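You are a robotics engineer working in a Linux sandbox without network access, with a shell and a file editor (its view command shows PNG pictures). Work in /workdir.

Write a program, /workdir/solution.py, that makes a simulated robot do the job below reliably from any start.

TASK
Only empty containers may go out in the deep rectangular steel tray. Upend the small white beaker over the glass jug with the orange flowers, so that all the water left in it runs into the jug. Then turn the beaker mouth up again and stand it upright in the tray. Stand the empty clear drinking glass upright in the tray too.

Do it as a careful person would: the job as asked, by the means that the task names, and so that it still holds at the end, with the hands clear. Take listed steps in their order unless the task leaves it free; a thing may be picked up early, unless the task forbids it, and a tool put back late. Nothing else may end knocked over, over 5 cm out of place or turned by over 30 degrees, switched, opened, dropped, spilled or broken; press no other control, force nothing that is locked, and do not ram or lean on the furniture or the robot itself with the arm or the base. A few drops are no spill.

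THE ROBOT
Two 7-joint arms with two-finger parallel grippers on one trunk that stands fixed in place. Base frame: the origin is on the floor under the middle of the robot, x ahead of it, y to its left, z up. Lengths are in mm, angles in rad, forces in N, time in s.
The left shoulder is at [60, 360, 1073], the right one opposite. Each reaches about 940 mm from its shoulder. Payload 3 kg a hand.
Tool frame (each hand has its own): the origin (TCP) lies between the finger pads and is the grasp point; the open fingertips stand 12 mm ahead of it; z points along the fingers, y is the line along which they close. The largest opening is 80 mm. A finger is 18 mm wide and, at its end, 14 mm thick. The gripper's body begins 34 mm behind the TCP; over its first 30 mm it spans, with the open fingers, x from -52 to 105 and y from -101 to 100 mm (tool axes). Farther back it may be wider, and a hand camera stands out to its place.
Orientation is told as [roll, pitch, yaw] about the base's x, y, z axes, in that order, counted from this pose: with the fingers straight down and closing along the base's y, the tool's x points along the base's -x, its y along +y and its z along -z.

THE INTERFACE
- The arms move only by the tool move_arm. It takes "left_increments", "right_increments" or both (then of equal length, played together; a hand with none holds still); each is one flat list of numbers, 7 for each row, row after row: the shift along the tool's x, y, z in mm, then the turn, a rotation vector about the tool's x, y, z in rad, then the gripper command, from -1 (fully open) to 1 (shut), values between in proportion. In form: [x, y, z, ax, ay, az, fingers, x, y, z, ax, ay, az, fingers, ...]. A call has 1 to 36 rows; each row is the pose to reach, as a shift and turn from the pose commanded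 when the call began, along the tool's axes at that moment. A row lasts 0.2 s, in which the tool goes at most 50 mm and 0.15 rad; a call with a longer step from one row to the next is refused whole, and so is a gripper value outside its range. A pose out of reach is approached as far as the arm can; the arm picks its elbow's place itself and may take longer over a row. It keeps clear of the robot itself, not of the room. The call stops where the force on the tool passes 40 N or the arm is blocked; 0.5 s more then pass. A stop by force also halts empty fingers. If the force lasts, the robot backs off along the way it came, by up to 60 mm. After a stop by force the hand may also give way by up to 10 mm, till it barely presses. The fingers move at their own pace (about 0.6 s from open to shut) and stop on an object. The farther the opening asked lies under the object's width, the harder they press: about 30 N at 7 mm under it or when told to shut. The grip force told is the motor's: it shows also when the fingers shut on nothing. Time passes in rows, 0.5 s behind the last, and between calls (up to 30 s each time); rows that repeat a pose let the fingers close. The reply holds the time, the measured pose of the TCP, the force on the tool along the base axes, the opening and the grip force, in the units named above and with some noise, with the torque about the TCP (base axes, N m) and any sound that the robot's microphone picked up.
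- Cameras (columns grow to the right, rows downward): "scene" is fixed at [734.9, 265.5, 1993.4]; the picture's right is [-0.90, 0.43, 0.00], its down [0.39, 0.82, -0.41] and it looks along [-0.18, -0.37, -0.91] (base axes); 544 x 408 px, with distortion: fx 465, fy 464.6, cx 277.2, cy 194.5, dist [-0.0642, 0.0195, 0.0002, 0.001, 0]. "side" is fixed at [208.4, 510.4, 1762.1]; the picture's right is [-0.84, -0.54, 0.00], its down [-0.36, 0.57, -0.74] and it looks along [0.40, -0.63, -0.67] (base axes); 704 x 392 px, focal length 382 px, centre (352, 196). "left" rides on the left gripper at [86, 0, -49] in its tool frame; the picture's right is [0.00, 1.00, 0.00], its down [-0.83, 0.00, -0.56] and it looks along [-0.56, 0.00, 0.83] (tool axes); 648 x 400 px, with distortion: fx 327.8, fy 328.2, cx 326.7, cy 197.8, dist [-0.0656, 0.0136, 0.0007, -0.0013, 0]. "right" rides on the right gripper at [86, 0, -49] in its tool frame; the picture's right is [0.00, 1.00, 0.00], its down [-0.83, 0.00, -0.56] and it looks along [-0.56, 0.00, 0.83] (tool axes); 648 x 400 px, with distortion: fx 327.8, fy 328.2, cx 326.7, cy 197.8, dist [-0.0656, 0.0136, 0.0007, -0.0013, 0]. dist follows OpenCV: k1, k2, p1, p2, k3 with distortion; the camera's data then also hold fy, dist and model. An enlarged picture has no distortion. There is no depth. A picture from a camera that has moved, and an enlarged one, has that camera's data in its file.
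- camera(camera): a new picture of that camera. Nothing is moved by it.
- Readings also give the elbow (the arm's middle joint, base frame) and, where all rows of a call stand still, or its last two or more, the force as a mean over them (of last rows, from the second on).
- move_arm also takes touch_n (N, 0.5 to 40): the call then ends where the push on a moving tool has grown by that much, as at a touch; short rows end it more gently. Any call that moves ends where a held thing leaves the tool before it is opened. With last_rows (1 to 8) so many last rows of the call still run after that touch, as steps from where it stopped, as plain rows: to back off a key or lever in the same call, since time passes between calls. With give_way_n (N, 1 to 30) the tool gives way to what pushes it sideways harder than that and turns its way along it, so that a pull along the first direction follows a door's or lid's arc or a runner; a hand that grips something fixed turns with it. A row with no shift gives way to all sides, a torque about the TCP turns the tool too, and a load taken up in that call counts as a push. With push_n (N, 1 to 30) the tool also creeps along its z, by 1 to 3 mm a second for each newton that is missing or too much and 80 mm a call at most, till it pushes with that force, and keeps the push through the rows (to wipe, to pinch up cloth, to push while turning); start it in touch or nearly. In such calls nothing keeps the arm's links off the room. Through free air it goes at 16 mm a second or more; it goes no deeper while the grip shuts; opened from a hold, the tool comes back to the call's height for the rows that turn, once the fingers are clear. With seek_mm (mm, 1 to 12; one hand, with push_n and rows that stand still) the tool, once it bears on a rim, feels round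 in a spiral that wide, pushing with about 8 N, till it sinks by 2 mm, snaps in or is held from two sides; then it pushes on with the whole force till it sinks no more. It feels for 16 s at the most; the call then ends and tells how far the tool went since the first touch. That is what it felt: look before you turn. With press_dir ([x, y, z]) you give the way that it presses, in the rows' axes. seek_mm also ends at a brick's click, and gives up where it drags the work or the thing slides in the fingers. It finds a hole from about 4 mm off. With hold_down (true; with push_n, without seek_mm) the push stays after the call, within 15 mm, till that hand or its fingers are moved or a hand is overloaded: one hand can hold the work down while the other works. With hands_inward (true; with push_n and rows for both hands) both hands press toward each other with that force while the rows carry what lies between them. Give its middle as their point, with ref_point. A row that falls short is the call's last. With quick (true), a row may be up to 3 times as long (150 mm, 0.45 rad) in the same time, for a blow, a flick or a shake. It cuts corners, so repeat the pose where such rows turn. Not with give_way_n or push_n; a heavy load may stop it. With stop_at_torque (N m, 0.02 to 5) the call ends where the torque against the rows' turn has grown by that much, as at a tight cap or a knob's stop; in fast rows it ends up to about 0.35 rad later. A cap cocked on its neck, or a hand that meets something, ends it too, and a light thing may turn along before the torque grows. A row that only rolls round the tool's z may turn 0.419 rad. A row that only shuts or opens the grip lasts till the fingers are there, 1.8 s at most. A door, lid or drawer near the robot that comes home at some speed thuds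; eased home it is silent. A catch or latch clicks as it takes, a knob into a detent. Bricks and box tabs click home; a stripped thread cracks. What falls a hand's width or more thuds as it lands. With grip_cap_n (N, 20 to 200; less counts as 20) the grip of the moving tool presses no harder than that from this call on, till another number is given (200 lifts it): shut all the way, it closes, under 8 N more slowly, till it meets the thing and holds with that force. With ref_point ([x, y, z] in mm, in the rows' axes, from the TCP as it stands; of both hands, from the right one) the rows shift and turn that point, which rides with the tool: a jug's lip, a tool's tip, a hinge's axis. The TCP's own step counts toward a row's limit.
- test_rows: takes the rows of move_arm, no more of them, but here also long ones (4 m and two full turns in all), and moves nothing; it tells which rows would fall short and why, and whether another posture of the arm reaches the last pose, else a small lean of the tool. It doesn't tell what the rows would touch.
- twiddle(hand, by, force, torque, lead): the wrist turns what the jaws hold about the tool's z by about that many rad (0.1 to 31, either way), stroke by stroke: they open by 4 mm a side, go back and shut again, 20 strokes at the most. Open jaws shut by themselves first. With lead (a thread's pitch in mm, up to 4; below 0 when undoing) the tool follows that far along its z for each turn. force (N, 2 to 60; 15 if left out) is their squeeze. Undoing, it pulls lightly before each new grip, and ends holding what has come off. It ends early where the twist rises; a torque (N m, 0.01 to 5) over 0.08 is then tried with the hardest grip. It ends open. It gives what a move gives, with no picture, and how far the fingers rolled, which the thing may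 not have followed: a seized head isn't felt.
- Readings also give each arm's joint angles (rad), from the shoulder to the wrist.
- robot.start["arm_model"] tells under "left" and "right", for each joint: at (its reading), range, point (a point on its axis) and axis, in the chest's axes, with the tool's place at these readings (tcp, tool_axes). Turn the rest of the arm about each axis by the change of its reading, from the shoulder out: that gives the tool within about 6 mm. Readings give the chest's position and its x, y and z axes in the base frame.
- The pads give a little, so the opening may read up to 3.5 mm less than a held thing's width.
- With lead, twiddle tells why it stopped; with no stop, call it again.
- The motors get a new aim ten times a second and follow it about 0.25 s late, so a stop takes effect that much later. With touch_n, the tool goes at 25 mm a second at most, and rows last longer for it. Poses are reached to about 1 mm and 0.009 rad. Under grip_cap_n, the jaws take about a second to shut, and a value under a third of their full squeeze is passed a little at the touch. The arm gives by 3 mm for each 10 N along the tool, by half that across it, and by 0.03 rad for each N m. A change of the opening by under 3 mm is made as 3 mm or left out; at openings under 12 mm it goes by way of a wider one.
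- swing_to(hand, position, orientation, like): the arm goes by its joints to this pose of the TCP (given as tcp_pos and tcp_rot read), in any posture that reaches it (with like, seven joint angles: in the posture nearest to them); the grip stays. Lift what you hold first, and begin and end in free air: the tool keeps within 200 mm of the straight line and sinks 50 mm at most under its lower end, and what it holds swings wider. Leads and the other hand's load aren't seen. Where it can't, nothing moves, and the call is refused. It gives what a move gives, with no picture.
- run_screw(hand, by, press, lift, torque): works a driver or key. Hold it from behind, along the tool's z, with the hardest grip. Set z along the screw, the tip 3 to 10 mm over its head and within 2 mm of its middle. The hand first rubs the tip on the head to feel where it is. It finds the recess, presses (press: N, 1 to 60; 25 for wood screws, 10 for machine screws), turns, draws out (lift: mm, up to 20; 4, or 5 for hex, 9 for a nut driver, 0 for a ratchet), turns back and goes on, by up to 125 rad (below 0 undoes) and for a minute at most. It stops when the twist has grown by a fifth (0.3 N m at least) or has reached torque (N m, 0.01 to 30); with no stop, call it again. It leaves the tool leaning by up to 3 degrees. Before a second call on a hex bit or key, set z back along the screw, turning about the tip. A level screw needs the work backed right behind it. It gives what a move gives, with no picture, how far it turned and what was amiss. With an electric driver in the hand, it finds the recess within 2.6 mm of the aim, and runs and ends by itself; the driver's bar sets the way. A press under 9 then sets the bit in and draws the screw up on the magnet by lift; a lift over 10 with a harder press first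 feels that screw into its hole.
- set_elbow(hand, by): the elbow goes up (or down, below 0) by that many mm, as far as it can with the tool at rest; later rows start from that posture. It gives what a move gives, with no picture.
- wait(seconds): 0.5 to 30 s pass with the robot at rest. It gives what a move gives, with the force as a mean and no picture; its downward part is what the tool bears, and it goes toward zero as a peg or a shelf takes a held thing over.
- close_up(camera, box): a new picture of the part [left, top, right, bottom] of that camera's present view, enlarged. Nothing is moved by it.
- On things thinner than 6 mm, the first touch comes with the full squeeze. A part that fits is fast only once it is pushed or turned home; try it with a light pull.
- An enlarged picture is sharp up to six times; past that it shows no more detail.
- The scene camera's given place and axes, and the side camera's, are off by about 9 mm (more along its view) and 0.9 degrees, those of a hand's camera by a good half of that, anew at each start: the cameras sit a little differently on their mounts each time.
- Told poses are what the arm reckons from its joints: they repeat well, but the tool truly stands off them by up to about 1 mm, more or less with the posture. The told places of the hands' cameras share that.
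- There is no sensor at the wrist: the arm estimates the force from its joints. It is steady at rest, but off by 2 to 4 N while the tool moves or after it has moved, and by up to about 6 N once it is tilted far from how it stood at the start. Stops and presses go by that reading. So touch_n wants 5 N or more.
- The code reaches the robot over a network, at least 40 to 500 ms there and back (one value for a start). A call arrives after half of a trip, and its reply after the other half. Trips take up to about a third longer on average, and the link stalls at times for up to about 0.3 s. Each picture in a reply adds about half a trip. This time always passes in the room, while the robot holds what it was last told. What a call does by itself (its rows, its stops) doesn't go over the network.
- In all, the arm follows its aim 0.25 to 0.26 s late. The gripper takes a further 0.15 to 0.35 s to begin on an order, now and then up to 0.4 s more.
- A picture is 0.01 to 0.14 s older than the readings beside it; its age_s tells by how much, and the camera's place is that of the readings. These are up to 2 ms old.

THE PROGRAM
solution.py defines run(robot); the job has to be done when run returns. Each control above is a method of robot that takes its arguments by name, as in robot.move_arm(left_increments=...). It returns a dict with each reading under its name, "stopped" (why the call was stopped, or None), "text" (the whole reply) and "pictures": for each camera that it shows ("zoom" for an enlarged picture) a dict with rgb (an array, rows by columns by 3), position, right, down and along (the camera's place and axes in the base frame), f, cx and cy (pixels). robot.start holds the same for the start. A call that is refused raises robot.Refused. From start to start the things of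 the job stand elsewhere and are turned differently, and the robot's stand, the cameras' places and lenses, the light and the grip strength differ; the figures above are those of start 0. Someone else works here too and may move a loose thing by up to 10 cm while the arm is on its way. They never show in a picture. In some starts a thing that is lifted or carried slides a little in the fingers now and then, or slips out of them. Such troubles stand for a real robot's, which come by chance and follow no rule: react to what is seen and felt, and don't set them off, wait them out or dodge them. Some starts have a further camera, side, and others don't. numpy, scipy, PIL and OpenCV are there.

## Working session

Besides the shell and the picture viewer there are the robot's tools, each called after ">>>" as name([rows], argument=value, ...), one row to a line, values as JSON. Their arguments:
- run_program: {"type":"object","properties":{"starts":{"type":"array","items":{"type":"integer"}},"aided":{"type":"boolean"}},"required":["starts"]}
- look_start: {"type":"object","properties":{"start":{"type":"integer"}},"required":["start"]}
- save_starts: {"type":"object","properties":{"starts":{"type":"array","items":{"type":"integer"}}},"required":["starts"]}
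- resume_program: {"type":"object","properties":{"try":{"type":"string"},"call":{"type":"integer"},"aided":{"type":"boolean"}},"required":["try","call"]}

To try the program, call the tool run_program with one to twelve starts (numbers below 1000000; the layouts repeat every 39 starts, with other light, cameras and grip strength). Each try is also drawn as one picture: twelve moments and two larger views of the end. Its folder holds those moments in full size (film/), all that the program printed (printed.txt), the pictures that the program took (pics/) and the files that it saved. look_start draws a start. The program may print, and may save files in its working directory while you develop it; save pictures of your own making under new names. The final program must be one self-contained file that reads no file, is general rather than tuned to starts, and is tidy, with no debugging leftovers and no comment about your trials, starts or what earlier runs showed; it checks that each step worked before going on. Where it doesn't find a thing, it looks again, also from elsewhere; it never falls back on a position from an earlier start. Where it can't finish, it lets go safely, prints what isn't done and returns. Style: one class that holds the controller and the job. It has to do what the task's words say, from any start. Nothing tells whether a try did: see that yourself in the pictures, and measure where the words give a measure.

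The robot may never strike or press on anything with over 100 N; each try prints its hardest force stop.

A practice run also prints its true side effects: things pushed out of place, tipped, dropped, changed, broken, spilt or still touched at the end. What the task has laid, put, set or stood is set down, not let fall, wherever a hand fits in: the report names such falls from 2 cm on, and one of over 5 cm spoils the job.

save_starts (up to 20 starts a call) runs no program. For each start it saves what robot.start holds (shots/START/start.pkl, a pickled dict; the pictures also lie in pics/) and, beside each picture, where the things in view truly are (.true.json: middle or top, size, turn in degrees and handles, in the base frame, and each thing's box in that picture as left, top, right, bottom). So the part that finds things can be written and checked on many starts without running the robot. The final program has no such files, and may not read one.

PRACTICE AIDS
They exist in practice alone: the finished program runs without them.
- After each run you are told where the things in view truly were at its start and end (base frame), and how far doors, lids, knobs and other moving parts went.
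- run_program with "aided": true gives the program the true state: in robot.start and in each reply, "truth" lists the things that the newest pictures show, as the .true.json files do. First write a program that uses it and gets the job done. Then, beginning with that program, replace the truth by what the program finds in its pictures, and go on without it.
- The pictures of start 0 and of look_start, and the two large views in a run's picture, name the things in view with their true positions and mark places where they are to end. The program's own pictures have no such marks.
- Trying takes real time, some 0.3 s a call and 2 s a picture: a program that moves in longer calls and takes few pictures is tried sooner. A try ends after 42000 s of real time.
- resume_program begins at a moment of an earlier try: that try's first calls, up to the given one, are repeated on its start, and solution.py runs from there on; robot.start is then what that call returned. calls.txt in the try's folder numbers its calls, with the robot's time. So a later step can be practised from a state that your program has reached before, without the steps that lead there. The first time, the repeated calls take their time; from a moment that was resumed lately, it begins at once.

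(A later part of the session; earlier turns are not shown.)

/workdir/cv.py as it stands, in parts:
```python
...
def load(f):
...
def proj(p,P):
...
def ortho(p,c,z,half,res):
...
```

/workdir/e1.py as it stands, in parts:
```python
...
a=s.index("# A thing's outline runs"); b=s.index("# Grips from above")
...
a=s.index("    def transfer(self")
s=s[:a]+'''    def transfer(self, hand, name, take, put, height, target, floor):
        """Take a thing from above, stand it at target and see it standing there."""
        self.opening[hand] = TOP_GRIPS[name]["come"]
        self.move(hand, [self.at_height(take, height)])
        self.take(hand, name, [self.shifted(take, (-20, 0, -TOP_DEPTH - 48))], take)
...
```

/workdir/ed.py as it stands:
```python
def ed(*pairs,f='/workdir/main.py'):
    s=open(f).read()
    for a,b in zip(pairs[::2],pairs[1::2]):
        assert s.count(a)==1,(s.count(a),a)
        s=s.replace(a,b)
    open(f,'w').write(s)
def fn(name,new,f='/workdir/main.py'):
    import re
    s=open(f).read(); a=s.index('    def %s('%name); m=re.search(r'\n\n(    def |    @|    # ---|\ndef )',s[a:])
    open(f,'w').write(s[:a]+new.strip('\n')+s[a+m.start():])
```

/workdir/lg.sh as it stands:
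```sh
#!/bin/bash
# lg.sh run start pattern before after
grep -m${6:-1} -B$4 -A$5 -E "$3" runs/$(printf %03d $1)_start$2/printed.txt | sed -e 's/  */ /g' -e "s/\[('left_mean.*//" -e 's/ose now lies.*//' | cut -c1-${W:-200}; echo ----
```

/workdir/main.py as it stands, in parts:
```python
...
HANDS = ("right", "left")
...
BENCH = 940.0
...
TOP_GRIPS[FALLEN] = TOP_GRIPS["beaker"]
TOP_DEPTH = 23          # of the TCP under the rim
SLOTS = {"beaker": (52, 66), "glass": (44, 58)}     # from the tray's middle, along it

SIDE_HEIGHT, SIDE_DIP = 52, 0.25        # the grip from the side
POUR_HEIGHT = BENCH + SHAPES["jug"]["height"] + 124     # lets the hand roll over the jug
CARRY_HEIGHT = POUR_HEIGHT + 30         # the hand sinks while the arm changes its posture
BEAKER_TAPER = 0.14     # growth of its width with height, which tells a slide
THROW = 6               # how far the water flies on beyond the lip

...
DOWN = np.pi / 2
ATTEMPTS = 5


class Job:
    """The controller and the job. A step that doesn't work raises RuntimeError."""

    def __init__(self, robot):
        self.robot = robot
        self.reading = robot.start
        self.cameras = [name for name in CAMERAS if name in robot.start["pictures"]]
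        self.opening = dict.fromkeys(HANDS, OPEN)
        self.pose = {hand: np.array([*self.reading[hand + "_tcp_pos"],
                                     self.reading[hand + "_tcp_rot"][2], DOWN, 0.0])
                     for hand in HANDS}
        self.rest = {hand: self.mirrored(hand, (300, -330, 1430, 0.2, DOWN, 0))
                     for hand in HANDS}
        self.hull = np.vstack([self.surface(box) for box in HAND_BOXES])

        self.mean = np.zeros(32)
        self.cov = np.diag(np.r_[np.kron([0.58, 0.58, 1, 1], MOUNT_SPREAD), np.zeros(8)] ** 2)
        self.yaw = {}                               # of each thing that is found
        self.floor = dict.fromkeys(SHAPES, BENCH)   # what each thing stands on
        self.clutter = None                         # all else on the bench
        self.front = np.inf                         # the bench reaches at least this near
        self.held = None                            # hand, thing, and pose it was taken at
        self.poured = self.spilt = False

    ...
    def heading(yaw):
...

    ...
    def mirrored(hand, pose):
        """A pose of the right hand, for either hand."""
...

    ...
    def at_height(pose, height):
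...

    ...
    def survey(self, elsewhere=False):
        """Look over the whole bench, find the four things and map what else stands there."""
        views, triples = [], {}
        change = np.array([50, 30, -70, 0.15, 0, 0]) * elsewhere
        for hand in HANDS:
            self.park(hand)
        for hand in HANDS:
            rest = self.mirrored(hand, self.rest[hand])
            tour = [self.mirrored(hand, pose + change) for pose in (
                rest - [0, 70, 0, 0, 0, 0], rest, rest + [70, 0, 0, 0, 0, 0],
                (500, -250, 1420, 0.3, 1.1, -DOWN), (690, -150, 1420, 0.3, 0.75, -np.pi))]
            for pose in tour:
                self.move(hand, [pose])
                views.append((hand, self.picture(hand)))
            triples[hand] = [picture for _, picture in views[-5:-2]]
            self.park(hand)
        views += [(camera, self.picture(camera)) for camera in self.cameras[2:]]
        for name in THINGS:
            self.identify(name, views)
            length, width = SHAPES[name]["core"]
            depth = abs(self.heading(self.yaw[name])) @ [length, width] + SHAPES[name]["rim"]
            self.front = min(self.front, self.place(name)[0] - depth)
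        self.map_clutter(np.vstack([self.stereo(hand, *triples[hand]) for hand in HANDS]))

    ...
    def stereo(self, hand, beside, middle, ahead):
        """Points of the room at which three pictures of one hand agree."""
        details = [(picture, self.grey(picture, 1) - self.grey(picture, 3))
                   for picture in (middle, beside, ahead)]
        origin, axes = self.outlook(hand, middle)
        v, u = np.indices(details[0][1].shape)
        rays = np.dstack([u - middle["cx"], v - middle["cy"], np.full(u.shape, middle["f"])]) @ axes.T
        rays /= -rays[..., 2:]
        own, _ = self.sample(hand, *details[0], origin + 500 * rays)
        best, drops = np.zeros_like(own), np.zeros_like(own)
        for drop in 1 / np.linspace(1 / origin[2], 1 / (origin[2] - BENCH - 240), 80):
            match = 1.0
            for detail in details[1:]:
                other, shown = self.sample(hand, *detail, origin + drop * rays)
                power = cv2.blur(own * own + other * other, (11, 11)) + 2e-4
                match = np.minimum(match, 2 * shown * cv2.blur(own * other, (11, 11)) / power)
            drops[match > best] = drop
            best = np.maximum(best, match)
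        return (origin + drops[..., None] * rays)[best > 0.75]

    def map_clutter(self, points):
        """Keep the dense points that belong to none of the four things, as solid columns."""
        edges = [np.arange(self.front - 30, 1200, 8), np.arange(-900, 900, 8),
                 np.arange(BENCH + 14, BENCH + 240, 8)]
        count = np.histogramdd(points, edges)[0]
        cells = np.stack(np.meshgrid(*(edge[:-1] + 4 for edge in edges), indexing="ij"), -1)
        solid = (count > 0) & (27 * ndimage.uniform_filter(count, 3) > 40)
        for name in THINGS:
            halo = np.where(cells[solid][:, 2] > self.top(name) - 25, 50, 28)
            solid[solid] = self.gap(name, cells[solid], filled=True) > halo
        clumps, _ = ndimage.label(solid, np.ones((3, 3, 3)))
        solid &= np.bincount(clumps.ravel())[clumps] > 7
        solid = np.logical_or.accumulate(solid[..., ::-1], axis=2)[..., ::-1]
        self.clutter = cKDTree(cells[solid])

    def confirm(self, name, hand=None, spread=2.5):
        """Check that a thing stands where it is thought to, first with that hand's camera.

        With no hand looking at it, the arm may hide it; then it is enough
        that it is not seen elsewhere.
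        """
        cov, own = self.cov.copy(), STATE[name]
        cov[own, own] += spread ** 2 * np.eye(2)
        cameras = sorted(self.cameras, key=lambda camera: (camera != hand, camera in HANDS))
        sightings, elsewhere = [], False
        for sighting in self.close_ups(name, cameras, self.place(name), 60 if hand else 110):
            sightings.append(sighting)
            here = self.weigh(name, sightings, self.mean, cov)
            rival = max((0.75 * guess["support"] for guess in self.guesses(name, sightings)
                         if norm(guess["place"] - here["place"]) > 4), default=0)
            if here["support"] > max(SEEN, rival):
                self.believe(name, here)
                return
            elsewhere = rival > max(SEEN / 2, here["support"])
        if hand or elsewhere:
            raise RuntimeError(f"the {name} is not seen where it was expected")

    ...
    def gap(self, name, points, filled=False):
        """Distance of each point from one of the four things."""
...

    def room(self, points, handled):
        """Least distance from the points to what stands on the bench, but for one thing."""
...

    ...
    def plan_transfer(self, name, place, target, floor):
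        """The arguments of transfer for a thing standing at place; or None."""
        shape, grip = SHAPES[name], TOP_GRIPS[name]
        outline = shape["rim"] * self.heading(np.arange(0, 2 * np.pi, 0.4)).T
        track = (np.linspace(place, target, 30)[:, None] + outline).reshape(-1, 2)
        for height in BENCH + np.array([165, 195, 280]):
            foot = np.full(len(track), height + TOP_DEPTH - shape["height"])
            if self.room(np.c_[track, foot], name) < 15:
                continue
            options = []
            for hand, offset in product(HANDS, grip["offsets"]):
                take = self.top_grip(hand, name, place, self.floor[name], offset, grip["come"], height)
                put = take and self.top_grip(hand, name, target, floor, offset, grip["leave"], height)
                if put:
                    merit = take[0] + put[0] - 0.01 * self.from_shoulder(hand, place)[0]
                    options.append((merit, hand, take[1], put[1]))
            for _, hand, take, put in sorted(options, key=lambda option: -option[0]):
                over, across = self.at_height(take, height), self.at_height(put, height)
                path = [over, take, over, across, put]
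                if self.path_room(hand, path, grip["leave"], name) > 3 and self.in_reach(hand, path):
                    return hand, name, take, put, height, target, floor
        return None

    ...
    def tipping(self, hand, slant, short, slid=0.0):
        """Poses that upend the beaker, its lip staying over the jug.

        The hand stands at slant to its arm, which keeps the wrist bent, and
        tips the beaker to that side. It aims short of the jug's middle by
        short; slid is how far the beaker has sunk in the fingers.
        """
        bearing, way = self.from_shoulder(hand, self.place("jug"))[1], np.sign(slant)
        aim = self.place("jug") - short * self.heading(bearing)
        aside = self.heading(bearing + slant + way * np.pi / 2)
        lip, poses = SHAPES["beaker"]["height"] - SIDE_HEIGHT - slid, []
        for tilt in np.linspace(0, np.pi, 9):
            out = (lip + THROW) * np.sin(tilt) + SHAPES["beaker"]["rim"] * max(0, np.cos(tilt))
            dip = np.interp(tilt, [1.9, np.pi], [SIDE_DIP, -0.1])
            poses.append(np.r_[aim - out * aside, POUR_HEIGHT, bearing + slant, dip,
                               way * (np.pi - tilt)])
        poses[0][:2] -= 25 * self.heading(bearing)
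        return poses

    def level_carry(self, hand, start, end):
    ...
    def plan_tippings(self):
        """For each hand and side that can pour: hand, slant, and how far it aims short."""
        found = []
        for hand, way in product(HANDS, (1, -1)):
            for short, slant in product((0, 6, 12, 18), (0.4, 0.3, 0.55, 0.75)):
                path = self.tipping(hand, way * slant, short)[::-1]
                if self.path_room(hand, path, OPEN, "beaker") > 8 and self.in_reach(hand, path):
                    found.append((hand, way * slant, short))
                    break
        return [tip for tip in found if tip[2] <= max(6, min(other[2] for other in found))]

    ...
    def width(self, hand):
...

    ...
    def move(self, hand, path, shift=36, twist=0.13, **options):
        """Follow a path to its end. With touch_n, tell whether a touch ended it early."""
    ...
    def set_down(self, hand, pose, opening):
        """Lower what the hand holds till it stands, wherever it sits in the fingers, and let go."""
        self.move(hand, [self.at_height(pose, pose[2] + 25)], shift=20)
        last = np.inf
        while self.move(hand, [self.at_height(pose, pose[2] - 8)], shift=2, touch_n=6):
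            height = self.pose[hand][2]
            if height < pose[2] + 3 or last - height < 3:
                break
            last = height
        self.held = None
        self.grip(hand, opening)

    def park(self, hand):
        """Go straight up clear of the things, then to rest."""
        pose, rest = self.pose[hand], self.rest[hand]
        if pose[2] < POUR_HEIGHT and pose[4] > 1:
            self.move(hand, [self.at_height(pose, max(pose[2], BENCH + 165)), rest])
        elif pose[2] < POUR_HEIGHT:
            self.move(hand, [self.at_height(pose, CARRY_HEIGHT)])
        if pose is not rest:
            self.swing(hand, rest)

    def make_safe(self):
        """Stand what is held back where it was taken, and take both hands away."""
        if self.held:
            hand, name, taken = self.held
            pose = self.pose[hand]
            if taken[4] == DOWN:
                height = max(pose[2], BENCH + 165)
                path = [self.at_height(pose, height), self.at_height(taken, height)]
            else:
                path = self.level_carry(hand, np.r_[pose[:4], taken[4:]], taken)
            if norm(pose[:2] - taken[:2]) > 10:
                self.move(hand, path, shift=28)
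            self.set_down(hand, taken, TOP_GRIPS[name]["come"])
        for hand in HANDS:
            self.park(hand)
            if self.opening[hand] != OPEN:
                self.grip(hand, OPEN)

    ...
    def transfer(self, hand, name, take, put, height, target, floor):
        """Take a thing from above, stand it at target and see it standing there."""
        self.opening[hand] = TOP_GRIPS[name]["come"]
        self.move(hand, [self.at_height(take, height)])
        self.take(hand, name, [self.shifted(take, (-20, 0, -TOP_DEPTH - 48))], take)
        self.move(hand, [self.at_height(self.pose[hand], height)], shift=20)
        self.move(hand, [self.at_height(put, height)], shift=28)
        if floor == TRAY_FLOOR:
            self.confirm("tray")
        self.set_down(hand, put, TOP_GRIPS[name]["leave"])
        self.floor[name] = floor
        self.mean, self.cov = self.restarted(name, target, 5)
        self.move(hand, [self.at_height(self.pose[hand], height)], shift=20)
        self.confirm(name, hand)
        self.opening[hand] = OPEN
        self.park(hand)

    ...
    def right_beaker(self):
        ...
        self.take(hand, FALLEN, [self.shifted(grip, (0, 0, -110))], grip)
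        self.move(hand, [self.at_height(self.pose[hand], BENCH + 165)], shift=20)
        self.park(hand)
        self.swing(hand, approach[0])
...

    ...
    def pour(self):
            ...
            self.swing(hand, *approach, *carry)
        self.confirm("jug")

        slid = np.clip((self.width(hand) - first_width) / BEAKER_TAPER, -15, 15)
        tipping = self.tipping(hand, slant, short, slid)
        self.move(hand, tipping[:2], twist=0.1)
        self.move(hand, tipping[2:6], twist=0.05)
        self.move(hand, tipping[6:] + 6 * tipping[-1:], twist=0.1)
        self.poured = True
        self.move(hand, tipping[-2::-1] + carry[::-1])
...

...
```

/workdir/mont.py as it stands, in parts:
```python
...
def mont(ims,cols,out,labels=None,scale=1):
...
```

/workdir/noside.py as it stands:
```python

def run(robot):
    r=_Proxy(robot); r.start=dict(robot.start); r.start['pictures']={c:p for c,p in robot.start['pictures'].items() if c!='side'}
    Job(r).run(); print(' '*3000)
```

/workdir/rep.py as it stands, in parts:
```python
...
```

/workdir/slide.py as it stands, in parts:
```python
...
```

```bash
cd /workdir && python - <<'E'
from ed import *
ed(
'''TOP_DEPTH = 23          # of the TCP under the rim
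''','''TOP_DEPTH = 23          # of the TCP under the rim
FINGERTIP = 12          # ahead of the TCP; a thing may slide down that far and still hang
SLID_WIDTH = 0.8        # by this the jaws close when the glass has slid to their tips
LIFTS = BENCH + np.array([175, 195, 290])
''',
'''THROW = 6 ''','''LOOKOUT = 235           # this far off, the hand's camera sees the jug past the beaker
THROW = 6 ''',
'''            rest = self.mirrored(hand, self.rest[hand])
            tour = [self.mirrored(hand, pose + change) for pose in (
                rest - [0, 70, 0, 0, 0, 0], rest, rest + [70, 0, 0, 0, 0, 0],
                (500, -250, 1420, 0.3, 1.1, -DOWN), (690, -150, 1420, 0.3, 0.75, -np.pi))]
            for pose in tour:
                self.move(hand, [pose])
''','''            for pose in TOUR:
                self.move(hand, [self.mirrored(hand, pose + change)])
''',
'''ATTEMPTS = 5
''','''ATTEMPTS = 5

# The right hand's rest, and the poses it looks from; the first three serve for stereo.
REST = (300, -330, 1430, 0.2, DOWN, 0)
TOUR = ((260, -400, 1430, 0, DOWN, 0), (260, -330, 1430, 0, DOWN, 0), (330, -330, 1430, 0, DOWN, 0),
        (500, -250, 1420, 0.3, 1.1, -DOWN), (690, -150, 1420, 0.3, 0.75, -np.pi))
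''',
'''        self.rest = {hand: self.mirrored(hand, (300, -330, 1430, 0.2, DOWN, 0))
                     for hand in HANDS}
''','''        self.rest = {hand: self.mirrored(hand, REST) for hand in HANDS}
''',
'''1 / (origin[2] - BENCH - 240), 80)''','''1 / (origin[2] - BENCH - 255), 86)''',
'''            solid[solid] = self.gap(name, cells[solid], filled=True) > halo
''','''            solid[solid] = self.gap(name, cells[solid] * [1, 1, 0], filled=True) > halo
''',
'''        for height in BENCH + np.array([165, 195, 280]):
            foot = np.full(len(track), height + TOP_DEPTH - shape["height"])
            if self.room(np.c_[track, foot], name) < 15:
''','''        for height in LIFTS:
            foot = np.full(len(track), height - FINGERTIP - shape["height"])
            if self.room(np.c_[track, foot], name) < 10:
''',
'''        """Poses that upend the beaker, its lip staying over the jug.
''','''        """A lookout before the jug, then poses that upend the beaker with its lip over it.
''',
'''        poses[0][:2] -= 25 * self.heading(bearing)
        return poses
''','''        lookout = np.r_[poses[0][:2] - LOOKOUT * self.heading(bearing), CARRY_HEIGHT, poses[0][3:]]
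        return [lookout] + poses
''',
'''            for short, slant in product((0, 6, 12, 18), (0.4, 0.3, 0.55, 0.75)):
                path = self.tipping(hand, way * slant, short)[::-1]
''','''            for short, slant in product((0, 6, 12, 18), (0.4, 0.3, 0.55, 0.75)):
                path = self.tipping(hand, way * slant, short - 2)[::-1]
''',
'''tip[2] <= max(6, min''','''tip[2] <= max(12, min''',
'''self.at_height(pose, pose[2] + 25)], shift=20)''','''self.at_height(pose, pose[2] + 45)], shift=20)''',
'''max(pose[2], BENCH + 165)), rest])''','''max(pose[2], LIFTS[0])), rest])''',
'''height = max(pose[2], BENCH + 165)''','''height = max(pose[2], LIFTS[1])''',
'''self.at_height(self.pose[hand], BENCH + 165)], shift=20)''','''self.at_height(self.pose[hand], LIFTS[0])], shift=20)''',
'''take)
        self.move(hand, [self.at_height(self.pose[hand], height)], shift=20)
''','''take)
        first_width = self.width(hand)
        self.move(hand, [self.at_height(self.pose[hand], height)], shift=20)
        if self.width(hand) < first_width - SLID_WIDTH:
            raise RuntimeError(f"the {name} has slid in the fingers")
''',
'''        self.confirm("jug")
''','''        self.confirm("jug", hand)
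''',
'''        self.move(hand, tipping[:2], twist=0.1)
        self.move(hand, tipping[2:6], twist=0.05)
        self.move(hand, tipping[6:] + 6 * tipping[-1:], twist=0.1)
''','''        self.move(hand, tipping[1:3], shift=28, twist=0.1)
        self.move(hand, tipping[3:7], twist=0.05)
        self.move(hand, tipping[7:] + 6 * tipping[-1:], twist=0.1)
''',
'''        With no hand looking at it, the arm may hide it; then it is enough
        that it is not seen elsewhere.
''','''        With no hand looking at it, the arm may hide it; then it is enough
        that it is not seen elsewhere.
''')
E
(python t3.py > t3.out 2>&1; grep -c . t3.out; cut -c1-190 t3.out)
```

```text
39
0|POUR r d0.45 sl0.40 sh0 low1162|b r z175 r512>636 rm 43 11|g l z195 r721>575 rm 25 12|1s
1|POUR r d0.25 sl0.30 sh0 low1162|b r z175 r495>709 rm 51 12|g l z195 r530>695 rm 52 12|1s
2|POUR r d0.45 sl0.40 sh0 low1162|b r z175 r491>661 rm 159 12|g l z195 r630>619 rm 34 12|1s
3|POUR r d0.45 sl0.30 sh12 low1162|b r z175 r577>634 rm 79 12|g l z195 r502>700 rm 46 12|1s
4|POUR l d0.45 sl0.75 sh12 low1162|b r z175 r537>700 rm 27 12|g l z195 r532>678 rm 60 12|1s
5|POUR r d0.45 sl0.40 sh0 low1162|b r z175 r504>644 rm 130 12|g l z195 r520>652 rm 183 12|1s
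6|POUR r d0.55 sl0.40 sh0 low1162|b r z175 r449>513 rm 13 12|g l z195 r393>645 rm 81 12|1s
7|POUR r d0.86 sl0.40 sh0 low1162|b r z175 r428>450 rm 17 12|g l z195 r475>660 rm 92 12|1s
8|POUR r d0.45 sl0.40 sh0 low1162|b r z175 r481>603 rm 35 12|g l z195 r533>604 rm 97 12|1s
9|POUR r d0.45 sl0.40 sh0 low1162|b r z175 r475>664 rm 108 12|g l z195 r471>626 rm 112 12|1s
10|POUR r d0.45 sl0.30 sh12 low1162|b r z175 r545>725 rm 25 12|g l z195 r554>737 rm 73 12|1s
11|POUR r d0.35 sl0.30 sh0 low1163|b r z175 r605>652 rm 63 11|g l z195 r504>622 rm 229 12|1s
12|POUR r d0.45 sl0.40 sh0 low1162|b r z175 r576>679 rm 98 12|g l z195 r579>665 rm 102 12|1s
13|POUR r d0.76 sl0.40 sh0 low1162|b r z175 r520>600 rm 23 12|g l z195 r457>631 rm 122 12|1s
14|POUR r d-0.96 sl-0.75 sh0 low1162|b r z175 r352>578 rm 11 12|g l z195 r415>624 rm 61 12|1s
15|POUR r d0.45 sl0.40 sh0 low1162|b r z175 r502>621 rm 96 12|g l z195 r424>620 rm 31 12|1s
16|POUR r d1.06 sl0.40 sh0 low1162|b r z175 r320>512 rm 53 12|g l z195 r422>519 rm 28 12|1s
17|POUR r d0.96 sl0.30 sh0 low1162|b r z175 r570>571 rm 15 12|g l z195 r468>533 rm 69 12|1s
18|POUR r d0.45 sl0.40 sh0 low1162|b r z175 r501>571 rm 164 12|g l z195 r501>650 rm 109 12|1s
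19|b r z175 r632>558 rm 53 112 STAGE[ 610. -259.]|POUR l d-0.25 sl-0.30 sh12 low1162|b r z175 r558>715 rm 112 12|g l z195 r496>739 rm 38 12|2s
20|POUR l d0.45 sl0.75 sh0 low1162|b r z175 r309>482 rm 89 12|g l z195 r455>588 rm 28 12|1s
21|POUR r d0.55 sl0.40 sh0 low1162|b r z175 r443>595 rm 67 12|g l z195 r469>649 rm 77 12|1s
22|POUR l d-0.25 sl-0.30 sh0 low1162|b r z175 r389>579 rm 73 12|g l z195 r398>481 rm 99 12|2s
23|b r z175 r716>568 rm 14 32 STAGE[565. -99.]|POUR r d0.45 sl0.40 sh0 low1162|b r z175 r568>616 rm 32 12|g l z195 r563>496 rm 26 12|1s
24|POUR r d0.66 sl0.40 sh0 low1162|b r z175 r434>526 rm 27 12|g l z195 r549>582 rm 48 12|1s
25|POUR r d0.45 sl0.40 sh0 low1162|b r z175 r500>635 rm 171 12|g l z195 r466>433 rm 42 12|1s
26|POUR r d0.45 sl0.40 sh0 low1162|b r z175 r543>679 rm 161 12|g l z195 r591>609 rm 90 12|1s
27|POUR r d1.16 sl0.40 sh0 low1162|b r z175 r293>393 rm 24 12|g l z195 r335>556 rm 36 12|1s
28|b l z175 r750>524 rm 25 17 STAGE[561. 516.]|POUR l d-1.06 sl-0.40 sh0 low1162|b l z195 r524>558 rm 17 12|g l z195 r447>503 rm 48 12|2s
29|POUR r d0.45 sl0.40 sh0 low1162|b r z175 r588>557 rm 216 12|g l z195 r453>630 rm 59 12|1s
30|POUR r d0.45 sl0.40 sh0 low1162|b r z175 r633>627 rm 124 12|g l z195 r548>657 rm 193 12|1s
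31|POUR r d0.55 sl0.40 sh0 low1162|b r z175 r441>504 rm 33 12|g l z195 r440>649 rm 155 11|1s
32|b r z175 r608>538 rm 22 111 STAGE[ 588. -253.]|POUR l d-0.25 sl-0.40 sh0 low1162|b r z175 r538>695 rm 111 12|g l z195 r472>578 rm 31 12|2s
33|POUR r d0.45 sl0.40 sh0 low1162|b r z175 r457>613 rm 28 11|g l z195 r482>639 rm 60 12|1s
34|POUR r d0.45 sl0.40 sh0 low1162|b r z175 r505>588 rm 33 12|g l z195 r394>484 rm 28 12|1s
35|POUR r d0.86 sl0.40 sh0 low1162|b r z175 r461>535 rm 21 12|g l z195 r523>642 rm 98 12|1s
36|POUR r d1.16 sl0.40 sh0 low1162|b r z175 r310>450 rm 11 12|g l z195 r324>557 rm 118 12|1s
37|POUR l d0.55 sl0.75 sh6 low1162|b l z175 r581>506 rm 35 12|g l z195 r461>585 rm 39 11|1s
38|POUR r d0.35 sl0.30 sh12 low1162|b r z175 r566>719 rm 30 12|g l z195 r541>698 rm 137 12|1s
```

```bash
cd /workdir && python - <<'E'
from ed import *
ed('product((0, 6, 12, 18), (0.4','product((0, 4, 8, 12, 16, 20), (0.4')
E
cat main.py dev.py noside.py > solution.py; python -c "import solution"
```

```text
(no output)
```

>>> run_program(starts=[94,106,78,44,48,49,53,56,57,60,63,77])

```text
start 94: the program ran to its end; ended at 250 s after 152 calls; force stops 0; side effects: none; picture: runs/019_start94/film.png
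truly, at the start (base frame, mm): beaker of detergent middle [370.0, -279.0, 978.0], turned -121.0 degrees; glass jug middle [767.0, 92.0, 1023.0], turned 179.0 degrees; wash tray top [461.0, 17.0, 944.0], turned 84.0 degrees; tumbler middle [457.0, 219.0, 986.0], turned -171.0 degrees
truly, at the end (base frame, mm): beaker of detergent middle [455.0, -36.0, 982.0], turned -86.0 degrees; glass jug middle [767.0, 92.0, 1023.0], turned 179.0 degrees; wash tray top [461.0, 17.0, 944.0], turned 84.0 degrees; tumbler middle [469.0, 61.0, 990.0], turned 151.0 degrees
truly, parts that move: degreaser spray trigger turns from 0 (shut) to 20 (open) degrees: -0 at the start, -0 to -0 on the way, -0 at the end; parts scale tare button slides from 0 (shut) to 2 (open) mm: -0 at the start, -0 to -0 on the way, -0 at the end; start key of the bath slides from 0 (shut) to 2 (open) mm: -0 at the start, -0 to -0 on the way, -0 at the end; phone side key slides from 0 (shut) to 1 (open) mm: -0 at the start, -0 to -0 on the way, -0 at the end

start 106: the program ran to its end; ended at 292 s after 169 calls; force stops 0; side effects: none; picture: runs/019_start106/film.png
truly, at the start (base frame, mm): beaker of detergent middle [737.0, 36.0, 978.0], turned -115.0 degrees; glass jug middle [882.0, 122.0, 1023.0], turned -178.0 degrees; wash tray top [515.0, 95.0, 944.0], turned 95.0 degrees; tumbler middle [505.0, 394.0, 986.0], turned 124.0 degrees; steel wash tray middle [515.0, 95.0, 977.0], turned 95.0 degrees
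truly, at the end (base frame, mm): beaker of detergent middle [521.0, 46.0, 982.0], turned -91.0 degrees; glass jug middle [882.0, 122.0, 1023.0], turned -178.0 degrees; wash tray top [515.0, 95.0, 944.0], turned 95.0 degrees; tumbler middle [509.0, 137.0, 990.0], turned 100.0 degrees
truly, parts that move: degreaser spray trigger turns from 0 (shut) to 20 (open) degrees: -0 at the start, -0 to -0 on the way, -0 at the end; phone side key slides from 0 (shut) to 1 (open) mm: -0 at the start, -0 to -0 on the way, -0 at the end

start 78: the program ran to its end; ended at 230 s after 159 calls; force stops 0; side effects: none; picture: runs/019_start78/film.png
truly, at the start (base frame, mm): beaker of detergent middle [513.0, -121.0, 978.0], turned 5.0 degrees; glass jug middle [858.0, 60.0, 1023.0], turned -93.0 degrees; wash tray top [530.0, 121.0, 944.0], turned -179.0 degrees; tumbler middle [723.0, 78.0, 986.0], turned 164.0 degrees
truly, at the end (base frame, mm): beaker of detergent middle [478.0, 120.0, 982.0], turned 13.0 degrees; glass jug middle [858.0, 60.0, 1023.0], turned -93.0 degrees; wash tray top [530.0, 121.0, 944.0], turned -179.0 degrees; tumbler middle [576.0, 123.0, 990.0], turned 150.0 degrees
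truly, parts that move: degreaser spray trigger turns from 0 (shut) to 20 (open) degrees: -0 at the start, -0 to -0 on the way, -0 at the end; phone side key slides from 0 (shut) to 1 (open) mm: -0 at the start, -0 to -0 on the way, -0 at the end

start 44: the program ran to its end; ended at 247 s after 133 calls; force stops 0; side effects: none; picture: runs/019_start44/film.png
truly, at the start (base frame, mm): beaker of detergent middle [562.0, -405.0, 978.0], turned -8.0 degrees; glass jug middle [855.0, -31.0, 1023.0], turned 177.0 degrees; wash tray top [581.0, -74.0, 944.0], turned -169.0 degrees; tumbler middle [572.0, 276.0, 986.0], turned -67.0 degrees
truly, at the end (base frame, mm): beaker of detergent middle [631.0, -63.0, 982.0], turned 37.0 degrees; glass jug middle [855.0, -31.0, 1023.0], turned 177.0 degrees; wash tray top [581.0, -74.0, 944.0], turned -169.0 degrees; tumbler middle [540.0, -81.0, 990.0], turned -100.0 degrees
truly, parts that move: degreaser spray trigger turns from 0 (shut) to 20 (open) degrees: -0 at the start, -0 to -0 on the way, -0 at the end; parts scale tare button slides from 0 (shut) to 2 (open) mm: -0 at the start, -0 to -0 on the way, -0 at the end; phone side key slides from 0 (shut) to 1 (open) mm: -0 at the start, -0 to -0 on the way, -0 at the end; start key of the bath slides from 0 (shut) to 2 (open) mm: -0 at the start, -0 to -0 on the way, -0 at the end

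start 48: the program ran to its end; ended at 282 s after 136 calls; force stops 0; side effects: none; picture: runs/019_start48/film.png
truly, at the start (base frame, mm): beaker of detergent middle [534.0, -327.0, 978.0], turned -44.0 degrees; glass jug middle [855.0, 22.0, 1023.0], turned 93.0 degrees; wash tray top [590.0, -28.0, 944.0], turned 170.0 degrees; tumbler middle [517.0, 251.0, 986.0], turned 102.0 degrees
truly, at the end (base frame, mm): beaker of detergent middle [643.0, -36.0, 982.0], turned -30.0 degrees; glass jug middle [855.0, 22.0, 1023.0], turned 93.0 degrees; wash tray top [590.0, -28.0, 944.0], turned 170.0 degrees; tumbler middle [550.0, -18.0, 990.0], turned 68.0 degrees
truly, parts that move: degreaser spray trigger turns from 0 (shut) to 20 (open) degrees: -0 at the start, -0 to -0 on the way, -0 at the end; parts scale tare button slides from 0 (shut) to 2 (open) mm: -0 at the start, -0 to -0 on the way, -0 at the end; phone side key slides from 0 (shut) to 1 (open) mm: -0 at the start, -0 to -0 on the way, -0 at the end

start 49: the program ran to its end; ended at 229 s after 135 calls; force stops 0; side effects: none; picture: runs/019_start49/film.png
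truly, at the start (base frame, mm): beaker of detergent middle [540.0, -101.0, 978.0], turned 5.0 degrees; glass jug middle [910.0, -45.0, 1023.0], turned 88.0 degrees; wash tray top [740.0, -50.0, 944.0], turned -92.0 degrees; tumbler middle [558.0, 120.0, 986.0], turned -108.0 degrees
truly, at the end (base frame, mm): beaker of detergent middle [735.0, -101.0, 982.0], turned 29.0 degrees; glass jug middle [910.0, -45.0, 1023.0], turned 88.0 degrees; wash tray top [740.0, -50.0, 944.0], turned -92.0 degrees; tumbler middle [737.0, -2.0, 990.0], turned -34.0 degrees
truly, parts that move: degreaser spray trigger turns from 0 (shut) to 20 (open) degrees: -0 at the start, -0 to -0 on the way, -0 at the end; phone side key slides from 0 (shut) to 1 (open) mm: -0 at the start, -0 to -0 on the way, -0 at the end

start 53: the program ran to its end; ended at 239 s after 160 calls; force stops 0; side effects: none; picture: runs/019_start53/film.png
truly, at the start (base frame, mm): beaker of detergent middle [347.0, -156.0, 978.0], turned 84.0 degrees; glass jug middle [867.0, -17.0, 1023.0], turned 178.0 degrees; wash tray top [526.0, -101.0, 944.0], turned 178.0 degrees; tumbler middle [350.0, 65.0, 986.0], turned -32.0 degrees
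truly, at the end (base frame, mm): beaker of detergent middle [577.0, -103.0, 982.0], turned 91.0 degrees; glass jug middle [867.0, -17.0, 1023.0], turned 178.0 degrees; wash tray top [526.0, -101.0, 944.0], turned 178.0 degrees; tumbler middle [484.0, -99.0, 990.0], turned -30.0 degrees
truly, parts that move: degreaser spray trigger turns from 0 (shut) to 20 (open) degrees: -0 at the start, -0 to -0 on the way, -0 at the end; phone side key slides from 0 (shut) to 1 (open) mm: -0 at the start, -0 to -0 on the way, -0 at the end

start 56: the program ran to its end; ended at 247 s after 132 calls; force stops 0; side effects: none; picture: runs/019_start56/film.png
truly, at the start (base frame, mm): beaker of detergent middle [587.0, -142.0, 978.0], turned 170.0 degrees; glass jug middle [898.0, 37.0, 1023.0], turned -175.0 degrees; wash tray top [518.0, 45.0, 944.0], turned 79.0 degrees; tumbler middle [527.0, 375.0, 986.0], turned 155.0 degrees
truly, at the end (base frame, mm): beaker of detergent middle [507.0, -5.0, 982.0], turned 118.0 degrees; glass jug middle [898.0, 37.0, 1023.0], turned -175.0 degrees; wash tray top [518.0, 45.0, 944.0], turned 79.0 degrees; tumbler middle [526.0, 87.0, 990.0], turned 101.0 degrees
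truly, parts that move: degreaser spray trigger turns from 0 (shut) to 20 (open) degrees: -0 at the start, -0 to -0 on the way, -0 at the end; phone side key slides from 0 (shut) to 1 (open) mm: -0 at the start, -0 to -0 on the way, -0 at the end

start 57: the program ran to its end; ended at 280 s after 155 calls; force stops 0; side effects: none; picture: runs/019_start57/film.png
truly, at the start (base frame, mm): beaker of detergent middle [553.0, -451.0, 978.0], turned 117.0 degrees; glass jug middle [846.0, -94.0, 1023.0], turned -35.0 degrees; wash tray top [591.0, -53.0, 944.0], turned 65.0 degrees; tumbler middle [559.0, 330.0, 986.0], turned 131.0 degrees
truly, at the end (base frame, mm): beaker of detergent middle [570.0, -102.0, 982.0], turned 167.0 degrees; glass jug middle [846.0, -94.0, 1023.0], turned -35.0 degrees; wash tray top [591.0, -53.0, 944.0], turned 65.0 degrees; tumbler middle [607.0, -16.0, 990.0], turned 71.0 degrees
truly, parts that move: parts scale tare button slides from 0 (shut) to 2 (open) mm: -0 at the start, -0 to -0 on the way, -0 at the end; degreaser spray trigger turns from 0 (shut) to 20 (open) degrees: -0 at the start, -0 to -0 on the way, -0 at the end

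start 60: the program ran to its end; ended at 243 s after 154 calls; force stops 0; side effects: none; picture: runs/019_start60/film.png
truly, at the start (base frame, mm): beaker of detergent middle [502.0, -401.0, 978.0], turned -11.0 degrees; glass jug middle [884.0, -3.0, 1023.0], turned 175.0 degrees; wash tray top [579.0, -129.0, 944.0], turned -36.0 degrees; tumbler middle [506.0, 218.0, 986.0], turned -110.0 degrees
truly, at the end (base frame, mm): beaker of detergent middle [623.0, -160.0, 982.0], turned 1.0 degrees; glass jug middle [884.0, -3.0, 1023.0], turned 175.0 degrees; wash tray top [579.0, -129.0, 944.0], turned -36.0 degrees; tumbler middle [541.0, -102.0, 990.0], turned -172.0 degrees
truly, parts that move: degreaser spray trigger turns from 0 (shut) to 20 (open) degrees: -0 at the start, -0 to -0 on the way, -0 at the end; parts scale tare button slides from 0 (shut) to 2 (open) mm: -0 at the start, -0 to -0 on the way, -0 at the end; phone side key slides from 0 (shut) to 1 (open) mm: -0 at the start, -0 to -0 on the way, -0 at the end; vice jaw slides from 0 (shut) to 80 (open) mm: 0 at the start, 0 to 0 on the way, 0 at the end; vice screw bar turns from 0 (shut) to 200 (open) degrees: 0 at the start, 0 to 0 on the way, 0 at the end

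start 63: the program ran to its end; ended at 226 s after 135 calls; force stops 0; side effects: none; picture: runs/019_start63/film.png
truly, at the start (base frame, mm): beaker of detergent middle [480.0, -247.0, 978.0], turned 158.0 degrees; glass jug middle [798.0, 73.0, 1023.0], turned 174.0 degrees; wash tray top [516.0, -46.0, 944.0], turned 91.0 degrees; tumbler middle [598.0, 253.0, 986.0], turned -150.0 degrees
truly, at the end (base frame, mm): beaker of detergent middle [516.0, -97.0, 982.0], turned 150.0 degrees; glass jug middle [798.0, 73.0, 1023.0], turned 174.0 degrees; wash tray top [516.0, -46.0, 944.0], turned 91.0 degrees; tumbler middle [515.0, -3.0, 990.0], turned -178.0 degrees
truly, parts that move: degreaser spray trigger turns from 0 (shut) to 20 (open) degrees: -0 at the start, -0 to -0 on the way, -0 at the end

start 77: the program ran to its end; ended at 638 s after 322 calls; force stops 0; side effects: tumbler tipped; tumbler was dropped, not set down; picture: runs/019_start77/film.png
truly, at the start (base frame, mm): beaker of detergent middle [524.0, -35.0, 978.0], turned -3.0 degrees; glass jug middle [899.0, -20.0, 1023.0], turned 91.0 degrees; wash tray top [700.0, 20.0, 944.0], turned -90.0 degrees; tumbler middle [598.0, 411.0, 986.0], turned -121.0 degrees
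truly, at the end (base frame, mm): beaker of detergent middle [698.0, -33.0, 982.0], turned 52.0 degrees; glass jug middle [899.0, -20.0, 1023.0], turned 91.0 degrees; wash tray top [700.0, 20.0, 944.0], turned -90.0 degrees; tumbler middle [574.0, 299.0, 978.0], turned 175.0 degrees
truly, parts that move: degreaser spray trigger turns from 0 (shut) to 20 (open) degrees: -0 at the start, -0 to -0 on the way, -0 at the end
```

```bash
cd /workdir && python rep.py 19 | cut -c1-170; python slide.py 19; W=230 ./lg.sh 19 77 "Trouble" 7 2; python - <<'E'
import glob,re
for d in sorted(glob.glob('/workdir/runs/019_*')):
    L=open(d+'/printed.txt').read().splitlines()
    i=[k for k,l in enumerate(L) if l.startswith('POUR')][-1]
    o=[]
    for l in L[i:]:
        if 'gs jug' in l: o.append(re.sub(r'\s+',' ',l)[8:])
        elif o: o.append(l[:18] if l.startswith('BEL') else 'HIDDEN'); break
    print(d[14:],o[-2][:90],o[-1])
E
```

```text
44 (5) T0 S1 q3 0.4 el1292 j6.15/3.0 pour r(0.4, 0) Done:
48 (9) T0 S1 q3 0.7 el1215 j5.78/3.0 pour r(0.4, 0) Done:
49 (10) T0 S1 q3 0.4 el1202 j5.78/3.0 pour r(0.3, 12) Done:
53 (14) T0 S1 q3 0.6 el1222 j5.02/3.0 pour r(-0.75, 0) 
     Trouble: the beaker is not seen where it was expected. Done:
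56 (17) T0 S1 q3 1.4 el1177 j5.73/3.0 pour r(0.3, 4) Done:
57 (18) T0 S1 q3 0.4 el1287 j7.88/3.0 pour r(0.4, 0) 
     Trouble: the glass is not seen where it was expected. Done:
60 (21) T0 S1 q3 0.7 el1241 j6.44/3.0 pour r(0.4, 0) 
     Trouble: the beaker is not seen where it was expected. Done:
63 (24) T0 S1 q3 0.4 el1293 j5.94/3.0 pour r(0.4, 0) Done:
77 (38) T0 S5 q3 0.4 el1194 t13.77/3.0,11.90/3.0,11.94/3.0,11.92/3.0,11.92/3.0 b11.83/3.0,11.27/3.0,11.26/3.0,11.18/3.0,11.34/3.0 g4.94/2.3,1.17/1.1,1.04/1.0,0.90/0.9,0.9
     Trouble: the glass is not in the fingers. 
     Trouble: the glass is not seen standing on the bench. 
     Trouble: the glass is not seen standing on the bench. 
     Trouble: the glass is not seen standing on the bench. 
     Trouble: the glass is not seen standing on the bench. 
     Not done: standing the glass in the tray; seeing both upright in the tray.
78 (0) T0 S1 q3 0.4 el1220 j6.01/3.0,2.44/1.0 pour r(0.4, 0) 
     Trouble: the beaker is not seen where it was expected. Done:
94 (16) T0 S1 q3 0.6 el1311 j5.35/3.0,2.71/1.0 stage pour r(0.4, 0) Done:
106 (28) T0 S1 q3 0.6 el1229 j5.11/2.7,2.79/1.0 stage pour l(-0.4, 0) 
     Trouble: the glass is not seen where it was expected. Done:
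019:106 | B 55.1>55.1 z991 | S 54.4>54.4 z984 | B 55.4>55.4 z996 | G 3.7>3.6 z1015
019:44 | S 54.0>54.0 z992 | B 54.5>54.5 z996 | G 4.2>4.0 z1016
019:48 | S 54.2>54.0 z993 | B 54.7>54.7 z996 | G 5.0>4.8 z1017
019:49 | S 53.8>53.8 z992 | B 54.1>54.1 z996 | G 5.0>4.6 z1016
019:53 | S 54.2>54.2 z991 | B 55.6>55.6 z996 | G 4.8>4.6 z1016
019:56 | S 54.7>54.7 z992 | B 55.4>55.4 z996 | G 3.5>3.4 z1016
019:57 | S 53.7>53.7 z992 | B 54.2>54.2 z996 | G 3.6>3.4 z1017
019:60 | S 54.9>54.9 z992 | B 54.9>54.9 z996 | G 4.9>4.7 z1017
019:63 | S 53.8>53.8 z992 | B 55.4>55.4 z996 | G 5.0>5.0 z1017
019:77 | S 54.7>54.4 z984 | B 55.4>56.4 z1002 | G 4.1>4.1 z1009
019:78 | S 54.0>55.2 z1002 | B 55.5>55.5 z996 | G 4.8>4.2 z1024
019:94 | B 55.1>55.1 z992 | S 54.4>56.2 z1003 | B 55.4>55.4 z996 | G 4.3>4.0 z1017
 mv 234 l [ 620.92 376. 1080. 0.09 1.57 0. ] e1.2 q [ 0.03 0.03 -0.05 2. 0. 1.1 0.07] el153,1386 F [-2.2, 1.5, 1.3] w 40.1 
 gs glass le, [(1.0, 598, 410)]
BEL glass sup 0.99 [598.01 410.34] err [nan nan] yaw 0
 mv 236 l [ 601.5 373.5 1055. 0.09 1.57 0. ] e1.2 q [ 0.03 -0. -0.05 2.12 -0. 1.03 0.08] el141,1389 F [1.5, 1.2, 1.0] w 40.1 
 mv 239 l [ 601.5 373.5 1009. 0.09 1.57 0. ] e0.6 q [ 0.03 0.05 -0.05 2.17 0. 0.91 0.07] el159,1384 F [-1.5, 1.1, 0.4] w 40.1 
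 mv 240 l [ 601.5 373.5 1009. 0.09 1.57 0. ] e1.2 q [ 0.03 0.05 -0.05 2.17 -0. 0.93 0.07] el159,1384 F [-1.1, 0.0, 1.6] w 4.1 
 mv 242 l [ 601.6 374.1 1132.9 0.09 1.57 0. ] e0.0 q [ 0.02 -0.06 -0.05 1.97 0. 1.23 0.07] el125,1393 F [-0.7, 1.0, -2.1] w 0.0 RAISED ng left the tool; the commanded pose is now the measured one [('stopped in row 7 (left hand)', 
Trouble: the glass is not in the fingers.
 mv 246 l [ 300. 330. 1430. -0.2 1.57 -0. ] e0.8 q [ 0.1 -0.69 0.01 1.72 0.01 2.1 -0.08] el-76,1370 F [-1.0, -0.5, -1.0] w 0.0 
 swing mv 247 l [ 300. 330. 1430. -0.2 1.57 -0. ] e0.5 q [ 0.1 -0.68 0.01 1.72 0. 2.1 -0.09] el-74,1370 F [-0.7, 0.3, -1.7] w 0.0 
----
019_start106 le, [(0.72, 857, 121), (0.32, 915, 176), (0.16, 849, 68)] BEL jug sup 0.71 [
019_start44 ri, [(0.78, 829, -30), (0.3, 805, -32), (0.22, 888, -34)] BEL jug sup 0.75 [
019_start48 ri, [(0.76, 856, 43), (0.09, 824, 77), (0.08, 833, 49)] BEL jug sup 0.73 [
019_start49 ri, [(0.87, 908, -22), (0.26, 968, -31), (0.15, 885, -25)] BEL jug sup 0.84 [
019_start53 ri,sc, [(1.47, 843, -15), (0.36, 817, -8), (0.34, 845, -50)] BEL jug sup 1.44 [
019_start56 ri, [(0.85, 876, 36), (0.1, 935, 17), (0.08, 851, 48)] BEL jug sup 0.85 [
019_start57 ri, [(1.0, 864, -108), (0.23, 851, -60), (0.1, 883, -56)] BEL jug sup 1.00 [
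019_start60 ri, [(0.65, 862, 0), (0.15, 820, 55)] BEL jug sup 0.65 [
019_start63 ri, [(0.78, 775, 74), (0.13, 810, 55), (0.07, 722, 128)] BEL jug sup 0.77 [
019_start77 ri, [(1.0, 898, 2), (0.33, 873, 3), (0.05, 863, 40)] BEL jug sup 1.00 [
019_start78 ri, [(0.89, 856, 37), (0.36, 825, 46)] BEL jug sup 0.89 [
019_start94 ri, [(0.64, 744, 91), (0.3, 707, 60), (0.23, 798, 54)] BEL jug sup 0.64 [
```

```bash
cd /workdir && cat > t10.py <<'E'
import glob,json,cv2,numpy as np
from cv import *
from mont import mont
P=np.array([574,299,978.]); ims=[];lab=[]
for f in sorted(glob.glob('runs/019_start77/pics/*.png')):
    k=int(f.split('/')[-1][:3])
    if not 122<k<185: continue
    p=load(f); u,v=proj(p,P); h,w=p['rgb'].shape[:2]
    if 10<u<w-10 and 10<v<h-10 and (P-p['position'])@p['along']>0:
        ims.append(ortho(p,P,975,75,.6)); lab.append('%d %s %d'%(k,f.split('_')[-1][:2],p['position'][2]))
mont(ims[:15],5,'v/a.png',lab)
E
python t10.py
```

```text
(no output)
```

View /workdir/v/a.png

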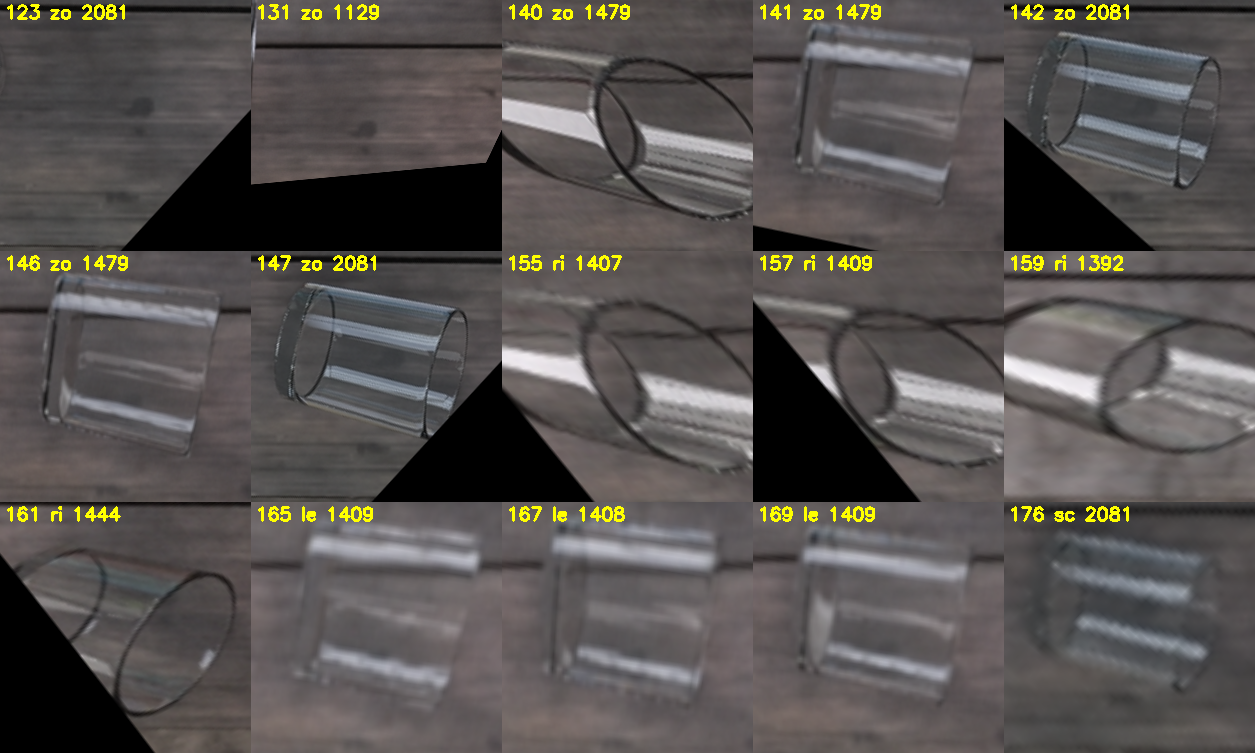

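```bash
cd /workdir && cat t5.py devres.py; sed -n 128,160p runs/019_start77/calls.txt | tr '\n' ';'; python - <<'E'
import cv2,glob
from mont import mont
from cv import *
ims=[]
for k in (140,141,142,147):
    p=load(f'runs/019_start77/pics/{k}_zoom.png'); P=np.array([574,299,978.]); u,v=proj(p,P); s=70*p['f']/((P-p['position'])@p['along'])
    M=np.array([[2*s/400,0,u-s],[0,2*s/400,v-s]]); ims.append(cv2.warpAffine(p['rgb'],M,(400,400),flags=cv2.WARP_INVERSE_MAP|cv2.INTER_CUBIC))
mont(ims,4,'v/a.png',['']*4)
E
```

```text
exec(open('main.py').read())
from truth import truth,start
from cv import load
import time
np.set_printoptions(precision=2,suppress=True,linewidth=200)
class Fake:
    def __init__(s,n): s.start=start(n)
j=Job(Fake(23)); d='runs/010_start23/pics/'
for name in (FALLEN,'beaker'):
  for ids in ((141,142,143,144),(121,122,123,124)):
    S=[];t0=time.time()
    for c,i in zip(CAMERAS,ids):
        S.append(j.sight(name,c,load(d+'%d_zoom.png'%i),(566,-98),(200,200) if name==FALLEN else (125,125)))
        print(c,[(round(float(a),2),*b[:2].round().tolist(),int(np.degrees(y))) for a,b,y in S[-1]['spots'][:3]])
    print(name,[(round(g['support'],2),g['place'],int(np.degrees(g['yaw']))) for g in j.guesses(name,S)[:3]],time.time()-t0)

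def run(robot):
    r=_Proxy(robot); r.start=dict(robot.start); r.start['pictures']={c:r.camera(camera=c)['pictures'][c] for c in CAMERAS}
    j=Job(r); j.poured=True; idf=j.identify
    def ident(n,v):
        if n=='beaker': j.mean,j.cov=j.restarted(n,r.xy(n),5); j.yaw[n]=0
        else: idf(n,v)
    j.identify=ident; j.survey(); del j.identify
    j.mean[STATE['beaker']]+=[50,30]
    j.run(); print(' '*3000)
128 260.1 s move_arm;129 260.4 s camera;130 261.9 s move_arm;131 262.2 s camera;132 267.0 s move_arm;133 267.3 s camera;134 271.4 s move_arm;135 271.7 s camera;136 277.4 s swing_to;137 278.9 s move_arm;138 279.2 s camera;139 280.7 s move_arm;140 281.0 s camera;141 282.4 s move_arm;142 282.8 s camera;143 287.6 s move_arm;144 288.0 s camera;145 292.0 s move_arm;146 292.4 s camera;147 298.1 s swing_to;148 298.4 s camera;149 328.9 s close_up;150 329.9 s close_up;151 330.8 s close_up;152 335.6 s close_up;153 336.1 s close_up;154 336.7 s close_up;155 341.4 s close_up;156 342.0 s close_up;157 342.5 s close_up;158 343.2 s close_up;159 343.7 s close_up;160 344.2 s close_up;
```

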